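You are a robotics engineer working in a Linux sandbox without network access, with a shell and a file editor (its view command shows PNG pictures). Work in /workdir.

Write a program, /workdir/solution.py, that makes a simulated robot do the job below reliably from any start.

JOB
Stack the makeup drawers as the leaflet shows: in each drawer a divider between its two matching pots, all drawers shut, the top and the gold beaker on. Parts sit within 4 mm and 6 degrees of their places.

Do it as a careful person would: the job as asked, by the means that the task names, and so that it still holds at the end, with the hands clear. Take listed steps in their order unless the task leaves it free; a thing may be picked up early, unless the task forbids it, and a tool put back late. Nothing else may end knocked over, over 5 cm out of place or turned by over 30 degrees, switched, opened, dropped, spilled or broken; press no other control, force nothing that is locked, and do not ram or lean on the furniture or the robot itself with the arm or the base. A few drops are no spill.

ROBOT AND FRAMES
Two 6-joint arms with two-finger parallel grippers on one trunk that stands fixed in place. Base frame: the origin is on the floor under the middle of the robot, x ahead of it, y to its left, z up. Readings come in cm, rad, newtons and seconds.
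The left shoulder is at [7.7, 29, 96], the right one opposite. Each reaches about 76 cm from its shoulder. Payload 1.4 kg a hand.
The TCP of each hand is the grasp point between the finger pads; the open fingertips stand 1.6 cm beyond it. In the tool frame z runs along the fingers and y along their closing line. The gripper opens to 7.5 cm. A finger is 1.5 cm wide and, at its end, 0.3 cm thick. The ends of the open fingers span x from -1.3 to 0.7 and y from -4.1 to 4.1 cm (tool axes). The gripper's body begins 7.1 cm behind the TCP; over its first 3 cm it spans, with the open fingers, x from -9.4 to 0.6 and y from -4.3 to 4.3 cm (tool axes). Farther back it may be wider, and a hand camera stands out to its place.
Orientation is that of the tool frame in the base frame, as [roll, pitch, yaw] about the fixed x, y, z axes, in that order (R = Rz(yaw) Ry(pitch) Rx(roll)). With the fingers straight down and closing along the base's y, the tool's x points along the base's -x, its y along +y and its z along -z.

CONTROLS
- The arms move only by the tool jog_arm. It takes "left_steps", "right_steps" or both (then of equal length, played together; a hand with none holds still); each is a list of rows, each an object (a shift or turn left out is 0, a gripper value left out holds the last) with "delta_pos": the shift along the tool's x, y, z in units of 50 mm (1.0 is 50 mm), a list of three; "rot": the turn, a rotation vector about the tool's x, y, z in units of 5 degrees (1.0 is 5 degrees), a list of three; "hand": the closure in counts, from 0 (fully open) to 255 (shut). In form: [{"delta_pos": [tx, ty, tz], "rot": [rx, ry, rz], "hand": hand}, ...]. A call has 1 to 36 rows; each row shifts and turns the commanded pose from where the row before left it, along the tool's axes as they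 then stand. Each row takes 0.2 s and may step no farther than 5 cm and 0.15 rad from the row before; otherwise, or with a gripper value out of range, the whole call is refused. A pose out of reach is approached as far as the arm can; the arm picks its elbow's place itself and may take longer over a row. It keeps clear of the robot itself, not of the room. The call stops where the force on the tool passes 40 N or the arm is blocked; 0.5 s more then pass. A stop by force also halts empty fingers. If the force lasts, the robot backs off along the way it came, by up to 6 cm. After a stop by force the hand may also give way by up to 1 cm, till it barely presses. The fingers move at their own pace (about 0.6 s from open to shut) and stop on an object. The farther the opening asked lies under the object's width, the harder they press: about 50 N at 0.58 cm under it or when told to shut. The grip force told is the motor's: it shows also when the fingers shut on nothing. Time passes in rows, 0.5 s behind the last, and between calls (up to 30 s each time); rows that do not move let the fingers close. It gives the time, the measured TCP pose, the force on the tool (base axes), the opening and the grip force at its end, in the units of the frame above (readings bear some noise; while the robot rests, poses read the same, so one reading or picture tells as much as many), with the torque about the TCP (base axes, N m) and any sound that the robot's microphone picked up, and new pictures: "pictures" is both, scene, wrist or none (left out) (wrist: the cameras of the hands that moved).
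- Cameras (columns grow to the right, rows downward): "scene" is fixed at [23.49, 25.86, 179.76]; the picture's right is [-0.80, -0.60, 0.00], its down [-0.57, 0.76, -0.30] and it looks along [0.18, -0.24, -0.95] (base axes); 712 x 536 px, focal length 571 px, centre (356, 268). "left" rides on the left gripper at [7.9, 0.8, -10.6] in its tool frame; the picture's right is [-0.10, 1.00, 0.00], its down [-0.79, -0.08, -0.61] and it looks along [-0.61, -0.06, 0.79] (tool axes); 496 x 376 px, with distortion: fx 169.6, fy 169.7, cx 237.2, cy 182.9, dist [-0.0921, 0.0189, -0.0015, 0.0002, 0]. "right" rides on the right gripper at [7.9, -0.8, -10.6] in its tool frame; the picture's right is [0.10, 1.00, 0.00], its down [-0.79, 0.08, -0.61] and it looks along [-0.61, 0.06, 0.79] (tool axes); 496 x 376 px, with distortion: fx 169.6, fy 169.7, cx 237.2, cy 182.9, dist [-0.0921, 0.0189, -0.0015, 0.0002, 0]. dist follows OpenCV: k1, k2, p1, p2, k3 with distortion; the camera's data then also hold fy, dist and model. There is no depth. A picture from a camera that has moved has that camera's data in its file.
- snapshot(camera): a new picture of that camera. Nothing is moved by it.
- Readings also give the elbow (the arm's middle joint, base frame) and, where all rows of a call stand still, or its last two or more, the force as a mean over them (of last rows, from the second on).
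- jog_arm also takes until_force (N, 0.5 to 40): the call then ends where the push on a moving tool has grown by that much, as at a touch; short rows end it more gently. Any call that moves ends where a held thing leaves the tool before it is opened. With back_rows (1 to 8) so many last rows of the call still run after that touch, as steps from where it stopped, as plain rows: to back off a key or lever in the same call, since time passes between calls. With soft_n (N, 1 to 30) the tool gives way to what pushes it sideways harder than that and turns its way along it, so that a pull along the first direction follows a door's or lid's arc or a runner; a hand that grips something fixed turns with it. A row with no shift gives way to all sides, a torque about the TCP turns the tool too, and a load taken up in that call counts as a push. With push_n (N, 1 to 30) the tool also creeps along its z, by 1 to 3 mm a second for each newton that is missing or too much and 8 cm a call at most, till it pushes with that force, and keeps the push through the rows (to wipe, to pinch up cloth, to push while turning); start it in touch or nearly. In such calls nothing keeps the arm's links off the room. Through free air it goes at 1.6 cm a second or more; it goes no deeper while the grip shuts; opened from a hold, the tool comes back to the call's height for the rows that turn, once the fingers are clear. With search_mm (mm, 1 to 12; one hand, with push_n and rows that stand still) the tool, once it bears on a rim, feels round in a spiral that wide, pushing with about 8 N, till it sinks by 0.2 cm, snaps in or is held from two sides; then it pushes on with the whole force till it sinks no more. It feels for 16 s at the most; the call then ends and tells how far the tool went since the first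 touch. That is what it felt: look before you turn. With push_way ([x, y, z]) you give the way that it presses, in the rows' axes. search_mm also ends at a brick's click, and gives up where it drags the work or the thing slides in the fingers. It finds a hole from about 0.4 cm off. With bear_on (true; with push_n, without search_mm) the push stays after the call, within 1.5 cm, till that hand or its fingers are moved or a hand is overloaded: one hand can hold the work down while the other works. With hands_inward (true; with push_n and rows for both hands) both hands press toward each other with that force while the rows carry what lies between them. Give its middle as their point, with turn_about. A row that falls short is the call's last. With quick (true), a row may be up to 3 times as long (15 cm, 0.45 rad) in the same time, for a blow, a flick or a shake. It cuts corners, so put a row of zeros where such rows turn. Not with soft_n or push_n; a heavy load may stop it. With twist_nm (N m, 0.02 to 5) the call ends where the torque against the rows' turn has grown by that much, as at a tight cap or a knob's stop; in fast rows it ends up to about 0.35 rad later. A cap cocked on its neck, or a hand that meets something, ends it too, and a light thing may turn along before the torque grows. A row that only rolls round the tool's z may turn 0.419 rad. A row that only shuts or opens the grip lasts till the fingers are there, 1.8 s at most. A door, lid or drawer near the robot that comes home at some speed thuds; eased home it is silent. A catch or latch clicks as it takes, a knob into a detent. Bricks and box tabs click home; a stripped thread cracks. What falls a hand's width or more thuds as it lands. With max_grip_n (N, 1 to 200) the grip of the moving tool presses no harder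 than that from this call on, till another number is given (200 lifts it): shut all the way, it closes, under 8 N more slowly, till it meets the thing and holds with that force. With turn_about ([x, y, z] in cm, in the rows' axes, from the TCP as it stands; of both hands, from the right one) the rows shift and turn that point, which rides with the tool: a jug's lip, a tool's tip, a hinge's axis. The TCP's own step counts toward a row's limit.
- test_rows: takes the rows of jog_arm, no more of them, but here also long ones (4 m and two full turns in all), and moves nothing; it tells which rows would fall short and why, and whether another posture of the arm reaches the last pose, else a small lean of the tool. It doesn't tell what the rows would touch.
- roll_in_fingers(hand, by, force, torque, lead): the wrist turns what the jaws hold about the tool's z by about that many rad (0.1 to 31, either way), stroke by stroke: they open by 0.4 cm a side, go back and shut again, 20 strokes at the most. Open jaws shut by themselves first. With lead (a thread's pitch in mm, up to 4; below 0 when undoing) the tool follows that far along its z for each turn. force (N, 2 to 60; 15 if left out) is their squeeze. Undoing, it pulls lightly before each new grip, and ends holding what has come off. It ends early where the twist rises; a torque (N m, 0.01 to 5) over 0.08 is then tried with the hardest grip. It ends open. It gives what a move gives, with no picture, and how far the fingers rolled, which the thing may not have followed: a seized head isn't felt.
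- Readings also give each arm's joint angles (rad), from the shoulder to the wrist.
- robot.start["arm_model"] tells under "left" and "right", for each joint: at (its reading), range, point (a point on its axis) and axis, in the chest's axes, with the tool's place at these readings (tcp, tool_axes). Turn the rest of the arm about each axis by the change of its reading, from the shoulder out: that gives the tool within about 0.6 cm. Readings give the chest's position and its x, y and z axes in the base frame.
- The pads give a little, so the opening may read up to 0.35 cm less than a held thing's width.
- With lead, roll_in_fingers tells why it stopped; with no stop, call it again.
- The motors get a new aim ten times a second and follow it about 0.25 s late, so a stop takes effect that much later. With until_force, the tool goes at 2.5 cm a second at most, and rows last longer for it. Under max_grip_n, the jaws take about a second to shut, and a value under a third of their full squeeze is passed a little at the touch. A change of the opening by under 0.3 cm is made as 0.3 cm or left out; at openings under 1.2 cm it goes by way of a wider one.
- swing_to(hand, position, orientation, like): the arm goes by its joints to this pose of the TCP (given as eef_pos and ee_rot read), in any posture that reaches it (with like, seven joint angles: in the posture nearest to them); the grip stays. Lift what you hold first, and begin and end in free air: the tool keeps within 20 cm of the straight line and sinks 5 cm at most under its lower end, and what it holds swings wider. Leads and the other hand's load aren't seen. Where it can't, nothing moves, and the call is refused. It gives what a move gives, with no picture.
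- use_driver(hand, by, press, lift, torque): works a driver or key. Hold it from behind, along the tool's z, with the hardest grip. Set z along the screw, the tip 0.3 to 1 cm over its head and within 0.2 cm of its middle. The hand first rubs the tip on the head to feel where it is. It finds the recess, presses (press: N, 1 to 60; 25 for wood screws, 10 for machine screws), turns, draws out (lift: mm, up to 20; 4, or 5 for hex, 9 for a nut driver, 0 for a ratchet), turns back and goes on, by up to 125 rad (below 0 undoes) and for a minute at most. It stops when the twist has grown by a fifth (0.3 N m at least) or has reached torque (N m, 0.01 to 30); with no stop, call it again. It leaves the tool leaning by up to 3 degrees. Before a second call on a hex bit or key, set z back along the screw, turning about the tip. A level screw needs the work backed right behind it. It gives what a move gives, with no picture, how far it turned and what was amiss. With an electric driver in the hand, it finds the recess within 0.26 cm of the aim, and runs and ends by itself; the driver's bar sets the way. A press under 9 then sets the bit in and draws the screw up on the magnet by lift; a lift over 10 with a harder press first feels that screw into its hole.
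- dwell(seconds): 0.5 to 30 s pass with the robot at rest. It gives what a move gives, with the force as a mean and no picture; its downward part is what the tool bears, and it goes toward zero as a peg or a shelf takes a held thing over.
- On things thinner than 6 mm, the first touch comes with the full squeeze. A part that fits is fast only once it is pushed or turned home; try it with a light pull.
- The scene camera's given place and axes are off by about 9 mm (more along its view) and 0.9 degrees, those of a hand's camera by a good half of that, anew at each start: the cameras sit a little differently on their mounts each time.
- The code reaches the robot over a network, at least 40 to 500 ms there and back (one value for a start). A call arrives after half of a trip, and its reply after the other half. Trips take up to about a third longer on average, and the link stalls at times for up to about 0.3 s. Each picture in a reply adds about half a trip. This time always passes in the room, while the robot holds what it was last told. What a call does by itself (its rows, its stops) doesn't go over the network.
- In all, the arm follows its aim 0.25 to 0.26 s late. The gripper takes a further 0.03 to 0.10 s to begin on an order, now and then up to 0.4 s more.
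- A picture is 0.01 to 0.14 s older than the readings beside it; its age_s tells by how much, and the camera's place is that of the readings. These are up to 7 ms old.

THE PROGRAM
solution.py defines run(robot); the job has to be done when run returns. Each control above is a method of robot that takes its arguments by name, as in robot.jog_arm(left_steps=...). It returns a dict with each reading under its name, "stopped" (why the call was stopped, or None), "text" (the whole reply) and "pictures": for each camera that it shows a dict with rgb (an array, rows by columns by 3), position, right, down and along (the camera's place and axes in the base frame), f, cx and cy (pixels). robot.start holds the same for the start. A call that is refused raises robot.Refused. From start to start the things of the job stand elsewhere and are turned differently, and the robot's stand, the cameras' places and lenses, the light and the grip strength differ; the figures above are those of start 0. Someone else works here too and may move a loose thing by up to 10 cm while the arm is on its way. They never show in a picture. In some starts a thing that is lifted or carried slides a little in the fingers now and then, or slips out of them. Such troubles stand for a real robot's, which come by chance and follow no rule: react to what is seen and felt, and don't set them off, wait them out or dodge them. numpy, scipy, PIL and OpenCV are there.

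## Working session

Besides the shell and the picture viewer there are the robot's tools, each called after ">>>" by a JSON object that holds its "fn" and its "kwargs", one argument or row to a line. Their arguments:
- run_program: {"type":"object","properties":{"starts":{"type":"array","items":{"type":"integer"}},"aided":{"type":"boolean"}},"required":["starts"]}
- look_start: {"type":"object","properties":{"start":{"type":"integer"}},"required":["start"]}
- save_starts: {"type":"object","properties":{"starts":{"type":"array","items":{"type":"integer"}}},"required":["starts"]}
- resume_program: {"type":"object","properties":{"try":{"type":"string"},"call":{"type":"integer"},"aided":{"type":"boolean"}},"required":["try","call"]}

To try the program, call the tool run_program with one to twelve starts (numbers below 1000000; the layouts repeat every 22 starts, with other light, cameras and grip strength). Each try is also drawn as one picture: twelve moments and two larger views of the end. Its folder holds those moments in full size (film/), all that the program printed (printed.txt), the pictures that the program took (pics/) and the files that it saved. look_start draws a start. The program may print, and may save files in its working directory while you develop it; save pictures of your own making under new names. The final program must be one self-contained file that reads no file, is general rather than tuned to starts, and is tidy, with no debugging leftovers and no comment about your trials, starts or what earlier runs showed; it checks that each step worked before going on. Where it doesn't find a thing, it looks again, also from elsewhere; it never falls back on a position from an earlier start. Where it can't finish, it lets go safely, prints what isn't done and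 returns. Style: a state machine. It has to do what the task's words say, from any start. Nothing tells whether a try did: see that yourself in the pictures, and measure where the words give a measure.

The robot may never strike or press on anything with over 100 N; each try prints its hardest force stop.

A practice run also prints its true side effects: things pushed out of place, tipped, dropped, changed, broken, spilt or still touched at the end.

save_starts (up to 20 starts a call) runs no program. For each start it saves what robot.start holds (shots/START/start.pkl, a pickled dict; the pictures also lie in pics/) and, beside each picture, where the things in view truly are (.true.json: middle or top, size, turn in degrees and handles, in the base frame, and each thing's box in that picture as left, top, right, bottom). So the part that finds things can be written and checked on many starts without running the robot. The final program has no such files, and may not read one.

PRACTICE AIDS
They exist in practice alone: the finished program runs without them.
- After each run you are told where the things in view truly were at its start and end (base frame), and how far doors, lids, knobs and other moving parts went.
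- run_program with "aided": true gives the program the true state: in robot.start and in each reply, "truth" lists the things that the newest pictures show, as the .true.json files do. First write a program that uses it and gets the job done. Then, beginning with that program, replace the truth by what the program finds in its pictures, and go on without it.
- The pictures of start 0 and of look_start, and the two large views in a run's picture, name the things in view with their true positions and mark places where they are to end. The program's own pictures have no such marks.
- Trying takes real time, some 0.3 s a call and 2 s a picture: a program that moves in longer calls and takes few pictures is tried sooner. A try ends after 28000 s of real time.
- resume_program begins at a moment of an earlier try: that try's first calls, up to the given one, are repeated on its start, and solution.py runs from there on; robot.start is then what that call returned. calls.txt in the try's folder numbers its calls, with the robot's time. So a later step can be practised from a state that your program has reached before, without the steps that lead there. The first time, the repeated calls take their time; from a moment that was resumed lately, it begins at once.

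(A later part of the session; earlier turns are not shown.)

```bash
cd /workdir; s(){ grep -A$3 -m1 "$2" runs/012_start$1/log.txt | tail -n $4 | cut -c1-165; echo; }; s 111 "APPROACH yellow drawer" 9 7; s 115 "APPROACH yellow drawer" 8 6; s 129 "APPROACH yellow pot" 8 6; s 112 "APPROACH blue drawer" 10 8; s 114 "APPROACH white divider at 11" 22 21; s 113 "APPROACH white div" 1 2
```

```text
 #30 grasp l w1.82 Fz0 off0.2 T@g 0.8 -1.0 1.4/0.2 0.2 -0.1 | dr*51
 #32 grasp l w0.24 Fz-2 off-0.8 P@g -389.5 96.3 15.3/0.2 -0.0 0.1 hand 1.1 0.1 -0.7/-0.5 -0.2 0.4 TRUE -389.6 97.0 14.5 0 t0 | dr*46
 #33 bring l w0.24 Fz-2 off-0.2 P@g -1.5 -3.6 69.1/-0.4 -0.1 0.0 hand 1.2 0.1 -0.7/-0.5 -0.2 0.4 TRUE -1.3 -3.8 69.5 0 t1 | dr*49 ba57
 #34 line_up l w0.24 Fz0 off0.1 P@g -0.9 -3.1 48.3/-0.2 0.0 179.9 TRUE -1.2 -2.8 48.5 0 t0 | dr*55 ba54
 #38 line_up l w0.24 Fz-1 off-0.7 P@g 57.9 -80.6 38.1/17.8 -1.9 89.0 TRUE 61.5 -84.9 38.5 89 t17 | dr*50 ba66
 #41 line_up l w0.24 Fz-1 off0.0 P@g 57.0 -83.1 34.5/18.5 -1.8 88.5 TRUE 61.4 -87.0 34.5 88 t17 | dr*51 ba67
 #44 line_up l w0.24 Fz-1 off0.5 P@g 54.2 -80.5 35.3/19.3 -2.1 88.7 TRUE 58.5 -85.0 35.5 88 t18 | dr*51 ba67

 #31 grasp l w1.68 Fz0 off0.3 T@g 0.5 -0.8 -1.0/0.1 -0.3 0.2 | dr*49
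 #33 grasp l w0.26 Fz-4 off-0.6 P@g -155.5 -343.3 16.6/-0.5 -0.3 -104.8 hand 33.3 -75.0 -13.0/-57.6 -0.2 -170.5 TRUE -154.8 -342.5 14.5 75 t0 | dr*52
 #35 bring l w0.26 Fz-0 off-0.9 P@g -26.6 -82.2 60.8/-6.6 5.0 33.4 hand 33.6 -75.0 -13.6/-58.0 -0.0 -170.4 TRUE -25.6 -80.4 59.5 33 t8 | dr*53 ba44
 #36 line_up l w0.26 Fz-2 off-1.0 P@g -11.2 -59.3 27.1/-5.7 1.1 29.7 TRUE -11.7 -58.5 25.5 30 t6 | dr*56 ba54
 #37 line_up l w0.26 Fz-1 off-1.8 P@g -1.6 -63.4 29.8/-7.5 0.8 32.5 TRUE -2.8 -60.7 28.5 32 t7 | dr*57 ba54
 #38 line_up l w0.26 Fz-2 off-1.4 P@g -3.9 -52.5 26.9/-5.6 0.7 31.4 TRUE -4.4 -51.1 26.5 31 t5 | dr*56 ba53 po25

 #59 grasp r w5.43 Fz1 off0.2 T@g -0.2 0.9 -0.6/-0.2 0.3 -0.0 | po*58 dr42
 #61 grasp r w3.73 Fz-2 off-0.4 P@g -137.5 -11.0 12.1/-0.4 -0.5 120.3 hand -1.2 0.1 -0.9/-0.1 -0.3 0.0 TRUE 195.6 10.8 13.7 15 t0 | po*60 dr52 be28 di28 di30
 #62 bring r w3.73 Fz-1 off1.1 P@g -2.2 -2.0 69.2/3.8 -5.3 19.5 hand -1.1 0.0 -0.8/0.1 -0.3 -0.0 TRUE 61.1 2.7 70.7 -86 t7 | po*56 dr62
 #63 line_up r w3.73 Fz-0 off1.4 P@g -8.2 7.3 44.2/3.5 -2.8 21.1 TRUE 65.6 -6.4 44.7 -84 t6 | dr54 po*60
 #64 line_up r w3.73 Fz-1 off1.3 P@g -9.4 12.2 39.7/4.3 -2.1 21.4 TRUE 66.9 -11.2 40.7 -84 t6 | dr54 po*61 po35
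 #65 line_up r w3.73 Fz-0 off1.3 P@g -9.4 15.7 37.3/4.6 -1.6 21.9 TRUE 67.0 -15.4 38.7 -84 t6 | dr55 po*58

 #92 grasp l w1.85 Fz0 off0.5 T@g -1.3 0.4 -0.6/0.1 0.0 -0.3 | dr*36
 #94 grasp l w0.27 Fz-2 off-0.9 P@g -70.1 -207.6 -33.2/0.3 -0.5 -90.3 hand 0.6 0.2 -2.1/-0.4 -0.7 0.1 TRUE -71.0 -207.8 -35.5 -90 t1 | dr*37 fr48
 #95 bring l w0.27 Fz-0 off-0.1 P@g 4.0 -7.1 67.4/-0.6 -0.6 -0.3 hand 0.6 0.3 -1.2/-0.5 -0.7 0.1 TRUE 5.0 -6.8 67.5 0 t1 | dr*35 fr55
 #96 line_up l w0.27 Fz1 off0.1 P@g -0.2 -3.7 49.2/-0.1 -0.3 0.2 TRUE 0.0 -3.8 49.5 0 t1 | dr*36 fr54
 #97 enter l w0.27 Fz6 off1.1 P@g -4.5 -2.9 39.3/0.2 1.5 0.2 TRUE -4.0 -2.8 40.5 0 t2 | dr*37 fr52
 #98 back_ou l w0.27 Fz-2 off-1.0 P@g -4.8 -2.8 50.7/0.1 1.7 0.3 hand 0.7 0.2 -1.0/-0.6 -0.6 0.1 TRUE -4.0 -2.8 51.5 0 t2 | dr*37 fr44
 #99 line_up l w0.27 Fz0 off-0.1 P@g -1.7 -3.2 47.7/0.0 0.4 0.0 TRUE -1.0 -3.8 48.5 0 t1 | dr*37 fr48
 #100 line_up l w0.27 Fz1 off-0.2 P@g -0.5 -2.9 47.6/0.2 0.2 -0.0 TRUE 0.0 -2.8 48.5 0 t1 | dr*37 fr46

 #163 approac r w2.02 Fz2 off0.2 T@g -1.1 -0.0 33.3/0.2 0.4 0.1 | di*51
 #164 grasp r w2.02 Fz1 off0.4 T@g -0.2 -0.5 1.4/0.3 0.0 0.3 | di*38
 #166 grasp r w0.33 Fz-1 off-0.8 P@g -117.8 155.1 -75.8/1.9 0.3 -90.4 hand -0.6 0.0 -0.8/0.3 0.2 0.1 TRUE -117.0 153.0 -76.3 89 t1 | di*54
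 #167 bring r w0.33 Fz3 off-0.4 P@g 0.3 -4.3 63.5/-4.3 0.1 -0.3 hand -0.6 0.1 -0.9/0.4 0.4 0.0 TRUE 1.0 0.0 64.7 0 t6 | dr43 di*48 fr27
 #168 line_up r w0.33 Fz-0 off0.1 P@g -0.1 -3.5 41.6/-4.0 0.0 -0.1 TRUE 1.0 1.0 43.7 0 t6 | dr44 di*53 fr27
 #169 line_up r w0.33 Fz-2 off-0.3 P@g 0.8 -2.1 41.3/-3.8 -0.1 0.3 TRUE 2.0 2.0 42.7 1 t6 | dr45 di*53 fr27
 #170 enter r w0.33 Fz-1 off0.0 P@g -1.4 -1.7 19.9/-0.7 -0.1 0.2 TRUE 0.0 1.0 21.7 0 t2 | dr42 fr26 di*49
 #171 seat r w0.33 Fz1 off0.4 P@g -1.9 -2.4 0.6/-0.8 -0.0 0.2 TRUE 0.0 0.0 2.7 0 t2 | dr40 fr25
 #173 release r w1.53 Fz-1 off-0.7 P@g -1.8 -2.6 0.7/-0.8 -0.5 0.3 TRUE 0.0 0.0 0.7 0 t0 | dr42 fr29 di*55
APPROACH white divider at 11 cm left at [39.06 -1.9  86.23] yaw -179 grip [ 0.   -0.68  3.01] tilt 19 cost 0.1 spot None
 #175 approac l w1.36 Fz-1 off-0.2 T@g -0.3 -0.7 53.4/0.1 -0.2 0.4 | dr43 di*63
 #176 approac l w1.36 Fz1 off-0.3 T@g -1.0 -0.6 32.8/-0.1 0.1 -0.1 | dr43 di*59
 #177 grasp l w1.36 Fz0 off0.3 T@g -0.0 0.6 -0.4/-0.0 -0.3 -0.1 | dr41 di*52
 #179 grasp l w0.32 Fz2 off0.2 P@g -2.3 -4.4 34.6/-1.2 -0.8 0.3 hand 1.1 0.0 -0.7/-0.3 0.2 -0.1 TRUE -1.0 1.0 35.7 0 t1 | dr42 di*52
 #180 bring l w0.32 Fz1 off-0.5 P@g -0.8 -1.6 61.2/-4.2 -0.6 0.0 hand 1.3 0.0 -0.9/-0.2 0.2 -0.0 TRUE 1.0 4.0 61.7 0 t3 | dr58 di*50
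 #181 line_up l w0.32 Fz1 off-0.4 P@g -0.5 -2.0 41.2/-4.4 0.1 -0.0 TRUE 1.0 3.0 41.7 0 t3 | dr54 di*55
 #182 enter l w0.32 Fz6 off0.7 P@g -0.6 -0.3 31.0/0.3 0.8 0.1 TRUE 1.0 4.0 31.7 0 t2 | dr56 di*50
 #183 back_ou l w0.32 Fz-0 off0.0 P@g -0.3 -1.3 44.0/0.3 0.7 0.1 hand 1.8 0.0 -1.3/-0.2 0.8 -0.0 TRUE 2.0 3.0 44.7 0 t2 | dr55 di*50
 #184 line_up l w0.32 Fz-1 off0.1 P@g 0.8 -0.8 42.0/-3.8 0.3 -0.3 TRUE 3.0 5.0 42.7 0 t2 | dr55 di*52
 #185 line_up l w0.32 Fz-1 off0.1 P@g 0.9 -1.0 41.3/-3.9 0.1 -0.1 TRUE 3.0 5.0 41.7 0 t2 | dr55 di*53
 #186 enter l w0.32 Fz4 off1.4 P@g -1.3 -1.0 30.8/0.9 0.4 0.3 TRUE 1.0 4.0 31.7 0 t3 | dr56 di*53

APPROACH white divider at 2 cm left at [22.1  18.46 74.9 ] yaw -80 grip [ 0.   -0.58  3.11] tilt 10 cost 0.1 spot None
 #40 approac l w1.96 Fz-0 off0.1 T@g 1.8 4.0 57.6/0.2 -0.2 0.0 | ra1 di*1 fr17
```

```bash
cd /workdir; python dev/show.py 012_start114 168 171 z1.5; cp tmp/s.png tmp/s1.png; python dev/show.py 012_start112 95 96 97 100,40,400,280 z1.65 raw; python -c "
import cv2,numpy as np
a=cv2.imread('/workdir/tmp/s1.png')[:430];b=cv2.imread('/workdir/tmp/s.png');W=max(a.shape[1],b.shape[1]);p=lambda x:np.pad(x,((0,0),(0,W-x.shape[1]),(0,0)))
cv2.imwrite('/workdir/tmp/s.png',np.vstack([p(a),p(b)]))"; grep -A30 -m1 "APPROACH blue drawer" runs/012_start112/log.txt | tail -n 19 | grep enter | cut -c1-120
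```

```text
 #104 enter l w0.27 Fz2 off0.5 P@g -1.8 -1.8 34.1/0.9 0.6 0.2 TRUE -1.0 -1.8 35.5 0 t2 | dr*37 fr50
 #107 enter l w0.27 Fz0 off0.3 P@g -1.8 -1.4 34.0/0.9 0.9 0.1 TRUE -1.0 -1.8 35.5 0 t2 | dr*37 fr53
 #110 enter l w0.27 Fz3 off0.9 P@g -4.5 -2.5 39.4/0.5 1.3 0.0 TRUE -3.0 -2.8 40.5 0 t2 | dr*38 fr44
 #113 enter l w0.27 Fz-0 off-0.2 P@g -1.7 -0.7 33.9/1.2 0.7 0.1 TRUE -1.0 -0.8 35.5 0 t2 | dr*37 fr55
```

View /workdir/tmp/s.png

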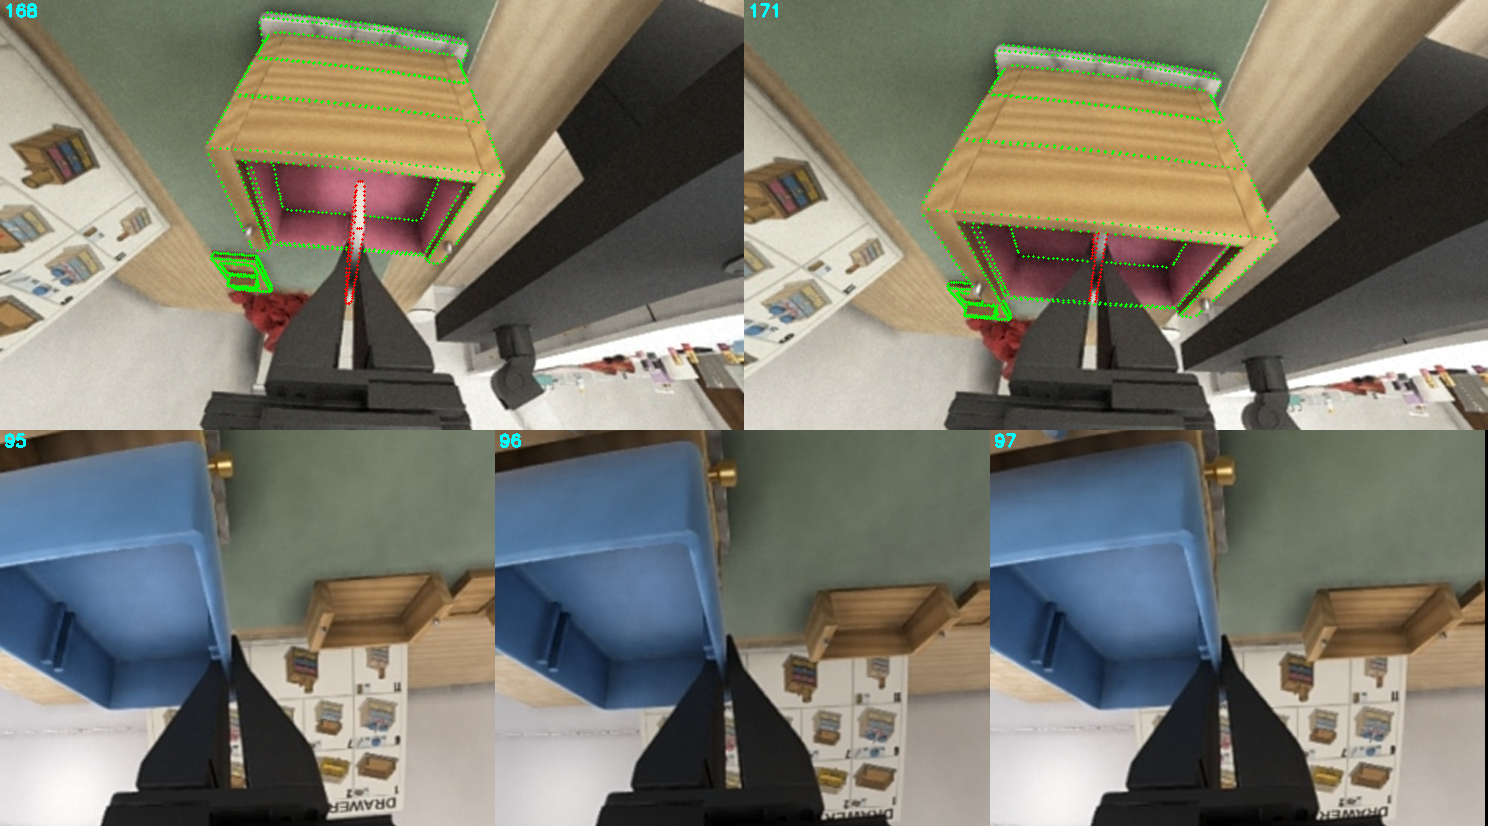

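```bash
cd /workdir && wc -l src/*.py dev/*.py && cat src/a_basics.py src/b_shapes.py
```

```text
   145 src/a_basics.py
   151 src/b_shapes.py
   165 src/b_view.py
   199 src/c_arm.py
   301 src/d_world.py
   266 src/e_plan.py
   325 src/f_job.py
    47 dev/cal1.py
    44 dev/cal2.py
    27 dev/cal3.py
    14 dev/cal4.py
    40 dev/cal5.py
    18 dev/d1.py
    18 dev/digest.py
    30 dev/e1.py
    22 dev/e2.py
    23 dev/e3.py
    17 dev/e4.py
    19 dev/e5.py
    11 dev/ed.py
    60 dev/exlib.py
    16 dev/fin1.py
    16 dev/fin2.py
   137 dev/geo.py
    93 dev/harness.py
    12 dev/hy2.py
    21 dev/hy3.py
    18 dev/hy4.py
    18 dev/hyst.py
    50 dev/kin.py
    26 dev/lib.py
    21 dev/m1.py
    34 dev/m2.py
    11 dev/mont.py
    31 dev/pl.py
    12 dev/plot.py
    13 dev/q1.py
    20 dev/show.py
    20 dev/t1.py
    14 dev/t2.py
    22 dev/t3.py
    19 dev/t4.py
    16 dev/t5.py
    29 dev/t6.py
     6 dev/t7.py
     7 dev/v.py
  2624 total
"""Builds the drawer tower of the leaflet with a two-armed robot.

Parts are found in the scene picture and followed in the hand cameras by their edges. One Kalman
filter holds the parts' poses together with the errors of both arms and all cameras. A state
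machine fetches each part, guides it home by sight, and checks the result before it goes on.
Lengths are in cm and angles in rad. A pose is a 4 x 4 matrix, a twist is (shift, turn).
"""
import itertools

import cv2
import numpy as np
from scipy.spatial.transform import Rotation

DEG = np.pi / 180
X, Y, Z = np.eye(3)
MAT_TOP = 74.8
TABLE_TOP = 74.0


# ---------------------------------------------------------------------------------- geometry

def turn(vector):
    """Rotation matrices of one or many rotation vectors."""
    vector = np.array(vector, float)
    return Rotation.from_rotvec(vector.reshape(-1, 3)).as_matrix().reshape(vector.shape + (3,))


def spin(axis, angle):
    return turn(np.multiply.outer(angle, axis))


def pose(rotation=np.eye(3), place=(0, 0, 0)):
    """One pose, or an array of poses where rotation or place is an array."""
    place = np.asarray(place, float)
    result = np.zeros(np.broadcast_shapes(rotation.shape[:-2], place.shape[:-1]) + (4, 4))
    result[..., :3, :3], result[..., :3, 3], result[..., 3, 3] = rotation, place, 1
    return result


def shift(x=0.0, y=0.0, z=0.0):
    return pose(place=(x, y, z))


def raised(T, height):
    return pose(T[..., :3, :3], T[..., :3, 3] + np.multiply.outer(height, Z))


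def inverse(T):
    back = np.swapaxes(T[..., :3, :3], -1, -2)
    return pose(back, -(back @ T[..., :3, 3:])[..., 0])


def carry(T, points):
    """The points (n x 3) as moved by one pose or by each of many."""
    return points @ np.swapaxes(T[..., :3, :3], -1, -2) + T[..., None, :3, 3]


def from_twist(twist):
    return pose(turn(twist[..., 3:]), twist[..., :3])


def to_twist(T):
    return np.r_[T[:3, 3], Rotation.from_matrix(T[:3, :3]).as_rotvec()]


def adjoint(T):
    """Maps a twist in the frame T to the frame that T is given in."""
    result = np.kron(np.eye(2), T[:3, :3])
    result[:3, 3:] = np.cross(T[:3, 3], T[:3, :3].T).T
    return result


def yaw_of(T):
    return np.arctan2(T[1, 0], T[0, 0])


def tilt_of(T):
    return np.arccos(np.clip(T[2, 2], -1, 1))


def length(vectors):
    return np.linalg.norm(vectors, axis=-1)


def nearest_rotation(matrix):
    u, _, v = np.linalg.svd(matrix)
    return u @ v


def spread(shifts, turns):
    """Standard deviations of a twist from those of its shifts and of its turns in degrees."""
    return np.r_[np.ones(3) * shifts, np.ones(3) * turns * DEG]


def line(start, end, step, turn_step=0.1):
    """Evenly spaced poses on the straight way from one pose to another, without the first."""
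    twist = to_twist(inverse(start) @ end)
    count = int(max(length(twist[:3]) / step, length(twist[3:]) / turn_step)) + 1
    return list(start @ from_twist(np.outer(np.arange(1, count + 1) / count, twist)))


class Filter:
    """Mean and covariance of all that is estimated."""

    def __init__(self, size=320):
        self.mean = np.zeros(size)
        self.cov = np.zeros((size, size))
        self.used = 0

    def add(self, sd):
        slot = slice(self.used, self.used + len(sd))
        self.used = slot.stop
        self.reset(slot, sd)
        return slot

    def reset(self, slot, sd):
        self.fade(slot, 0, np.diag(np.square(sd)))

    def fade(self, slot, keep, fresh):
        """Keeps a share of the values in the slot and adds a fresh covariance."""
        self.mean[slot] *= keep
        self.cov[slot] *= keep
        self.cov[:, slot] *= keep
        self.cov[slot, slot] += fresh

    def remap(self, slot, matrix):
        self.mean[slot] = matrix @ self.mean[slot]
        self.cov[slot] = matrix @ self.cov[slot]
        self.cov[:, slot] = self.cov[:, slot] @ matrix.T

    def jacobian(self, slot, block):
        result = np.zeros((len(block), len(self.mean)))
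        result[:, slot] = block
        return result

    def spread_of(self, jacobian):
        return jacobian @ self.cov @ jacobian.T

    def absorb(self, jacobian, before, change, after):
        """A quantity with the covariance `before` was found to differ by `change`, now with `after`."""
        gain = np.linalg.solve(before, jacobian @ self.cov).T
        self.mean += gain @ change
        self.cov -= gain @ (before - after) @ gain.T
        self.cov = (self.cov + self.cov.T) / 2


# ---------------------------------------------------------------------------------- the parts' shapes
# A part's origin is the middle of its foot, x runs along its front and the front faces -y.

LEVEL = 4.6
PLINTH = 1.2
FRAME_FLOOR = 0.45
DRAWER_FLOOR = 0.28


def outline(corners, z):
    return [((*a, z), (*b, z)) for a, b in zip(corners, corners[1:] + corners[:1])]


def uprights(corners, low, high):
    return [((*corner, low), (*corner, high)) for corner in corners]


def oblong(x, y, middle=(0, 0)):
    return [(middle[0] + i * x, middle[1] + j * y) for i, j in ((-1, -1), (1, -1), (1, 1), (-1, 1))]


def ring(radius, middle=(0, 0), count=36):
    angles = np.arange(count) * 2 * np.pi / count
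    return list(zip(middle[0] + radius * np.cos(angles), middle[1] + radius * np.sin(angles)))


def block_edges(corners, low, high):
    return outline(corners, low) + outline(corners, high) + uprights(corners, low, high)


def round_solids(radius, low, high):
    return [((-radius * np.cos(a), -radius * np.sin(a), low), (radius * np.cos(a), radius * np.sin(a), high))
            for a in np.array([18, 45, 72]) * DEG]


def patch(xs, ys, z):
    return [(x, y, z) for x in xs for y in ys]


class Shape:
    """Edges and colour patches to see a part by, and solid boxes to keep clear of."""

    def __init__(self, edges, solids, patches, turns=1, flanks=()):
        edges = np.array(edges + list(flanks), float)
        along = edges[:, 1] - edges[:, 0]
        counts = np.maximum(3 if turns == 2 else 1, (length(along) / 0.35).astype(int))
        share = np.concatenate([np.arange(1, n + 1) / (n + 1) for n in counts])
        owner = np.repeat(np.arange(len(edges)), counts)
        self.points = edges[owner, 0] + along[owner] * share[:, None]
        self.directions = along[owner] / length(along[owner])[:, None]
        self.on_flank = owner >= len(edges) - len(flanks)
        self.solids = np.array(solids, float)
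        self.size = np.abs(self.solids).max((0, 1))
        self.foot = np.array([(*corner, 0) for corner in oblong(*self.solids[:, 1, :2].max(0))])
        xs, ys = (np.linspace(-half, half, int(half) + 2) for half in self.size[:2])
        self.underside = np.array(patch(xs, ys, 0))
        self.patches = {colour: np.array(points, float) for colour, points in patches.items()}
        self.turns = turns

    def depth_in(self, points, margin):
        """How far points would have to rise to clear the solids, when those are wider by the margin."""
        depth = np.full(points.shape[:-1], -np.inf)
        near = (np.abs(points[..., :2]) < self.size[:2] + margin).all(-1)
        close = points[near][:, None]
        over = ((close[..., :2] > self.solids[:, 0, :2] - margin) & (close[..., :2] < self.solids[:, 1, :2] + margin))
        depth[near] = np.where(over.all(-1), self.solids[:, 1, 2] - close[..., 2], -np.inf).max(-1)
        return depth

    def edges_from(self, eye):
        """Which points lie on an edge as seen from there. A round flank has one only where the eye grazes it."""
        outward, ray = self.points[:, :2], eye[:2] - self.points[:, :2]
        return ~self.on_flank | (np.abs((outward * ray).sum(1)) < 0.09 * length(outward) * length(ray))

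    def hides(self, points, eye, margin):
        """Which of the points lie behind a solid that has grown by the margin."""
        ray = eye - points
        ray = np.where(np.abs(ray) < 1e-9, 1e-9, ray)
        near = (self.solids[:, None, 0] - margin - points) / ray
        far = (self.solids[:, None, 1] + margin - points) / ray
        enter, leave = np.minimum(near, far).max(-1), np.maximum(near, far).min(-1)
        return ((leave > np.maximum(enter, 0)) & (enter < 1)).any(0)


def drawer_shape():
    x, y, z, wall = 5.78, 3.885, 3.48, 0.265
    inside = oblong(x - wall, y - wall)
    edges = (block_edges(oblong(x, y), 0, z) + outline(inside, z) + outline(inside, DRAWER_FLOOR)
             + outline(oblong(0.55, 0.45, (0, -5)), 1.6))
    solids = [((-x, -y, 0), (x, y, DRAWER_FLOOR)), ((-x, -y, 0), (wall - x, y, z)), ((x - wall, -y, 0), (x, y, z)),
              ((-x, -y, 0), (x, wall - y, z)), ((-x, y - wall, 0), (x, y, z)),
              ((-0.52, -y, 0), (0.52, -3.25, 3.2)), ((-0.52, 3.25, 0), (0.52, y, 3.2)),
              ((-0.4, -5.4, 1.2), (0.4, -4.6, 2.0))]
    return Shape(edges, solids, {'own': patch((-4.6, -2, 2, 4.6), (-2.8, 0, 2.8), z),
                                 'brass': patch((-0.25, 0, 0.25), (-5.2, -4.9), 2.0)})


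def frame_shape(foot=0.0):
    x, y, z, side, back, floor = 7.07, 4.235, foot + 4.5, 1.19, 0.58, foot + FRAME_FLOOR
    walls = [(-x, -y), (side - x, -y), (side - x, y - back), (x - side, y - back), (x - side, -y),
             (x, -y), (x, y), (-x, y)]
    edges = (outline(walls, z) + uprights(walls, floor, z) + outline(oblong(x, y), foot)
             + outline(walls[1:5], floor))
    solids = [((-x, -y, foot), (x, y, floor)), ((-x, -y, foot), (side - x, y, z)),
              ((x - side, -y, foot), (x, y, z)), ((-x, y - back, foot), (x, y, z))]
    solids += [((pin - 0.25, -1.72, z), (pin + 0.25, -1.22, z + 0.85)) for pin in (-6.5, 6.5)]
    patches = {'own': patch((-6.5, 6.5), (-3.5, 0.5, 2, 3.5), z) + patch((-4, 0, 4), (-2, 2), floor)}
    if foot:
        edges += outline(oblong(7.81, 5.01), 0) + outline(oblong(7.81, 5.01), foot - 0.1)
        solids.append(((-7.81, -5.01, 0), (7.81, 5.01, foot - 0.1)))
        patches['white'] = (patch((-6, -3, 0, 3, 6), (-4.7, 4.7), foot) + patch((-7.5, 7.5), (-3, 0, 3), foot))
    return Shape(edges, solids, patches)


def top_shape():
    x, y, z, fin = 7.08, 4.26, 1.28, 3.62
    edges = (block_edges(oblong(x, y), 0, z) + block_edges(oblong(0.275, 2.95), z, fin)
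             + outline(ring(2.28, (-3.3, 0)), z) + outline(oblong(2.22, 3.21, (3.3, 0)), z))
    solids = [((-x, -y, 0), (x, y, z)), ((-0.275, -2.95, 0), (0.275, 2.95, fin))]
    return Shape(edges, solids, {'own': patch((-6.3, -3.3, 3.3, 6.3), (-3.5, 0, 3.5), z)})


def divider_shape():
    x, y, z = 0.2, 3.55, 3.1
    return Shape(block_edges(oblong(x, y), 0, z), [((-x, -y, 0), (x, y, z))],
                 {'own': patch((0,), (-3.1, -2.4, -1.7, 1.7, 2.4, 3.1), z)}, turns=2)


def rack_shape():
    x, y, z = 5.2, 2.0, 1.15
    return Shape(block_edges(oblong(x, y), 0, z), [((-x, -y, 0), (x, y, z))],
                 {'own': patch((-4.8, -2.7, -2, -1.3, 1.3, 2, 2.7, 4.8), (-1.3, 0, 1.3), z),
                  'green': patch((-2.5, -1.5, 1.5, 2.5), (-3.2, 3.2), 0) + patch((-6.5, 6.5), (-1, 1), 0)}, turns=2)


def pot_shape():
    radius, z = 1.92, 2.67
    return Shape(outline(ring(radius), z), round_solids(radius, 0, z),
                 {'own': [(*point, z) for point in ring(1.4, count=12)]}, turns=24)


def beaker_shape():
    radius, z = 2.15, 7.0
    edges = outline(ring(radius), 0) + outline(ring(radius), z) + outline(ring(radius - 0.25), z)
    return Shape(edges, round_solids(radius - 0.05, 0, z), {'own': [(*point, z) for point in ring(1.5, count=12)]},
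                 turns=24, flanks=uprights(ring(radius), 0, z))


SHAPES = {'base': frame_shape(PLINTH), 'frame': frame_shape(), 'top': top_shape(), 'drawer': drawer_shape(),
          'rack': rack_shape(), 'divider': divider_shape(), 'pot': pot_shape(), 'beaker': beaker_shape()}
```

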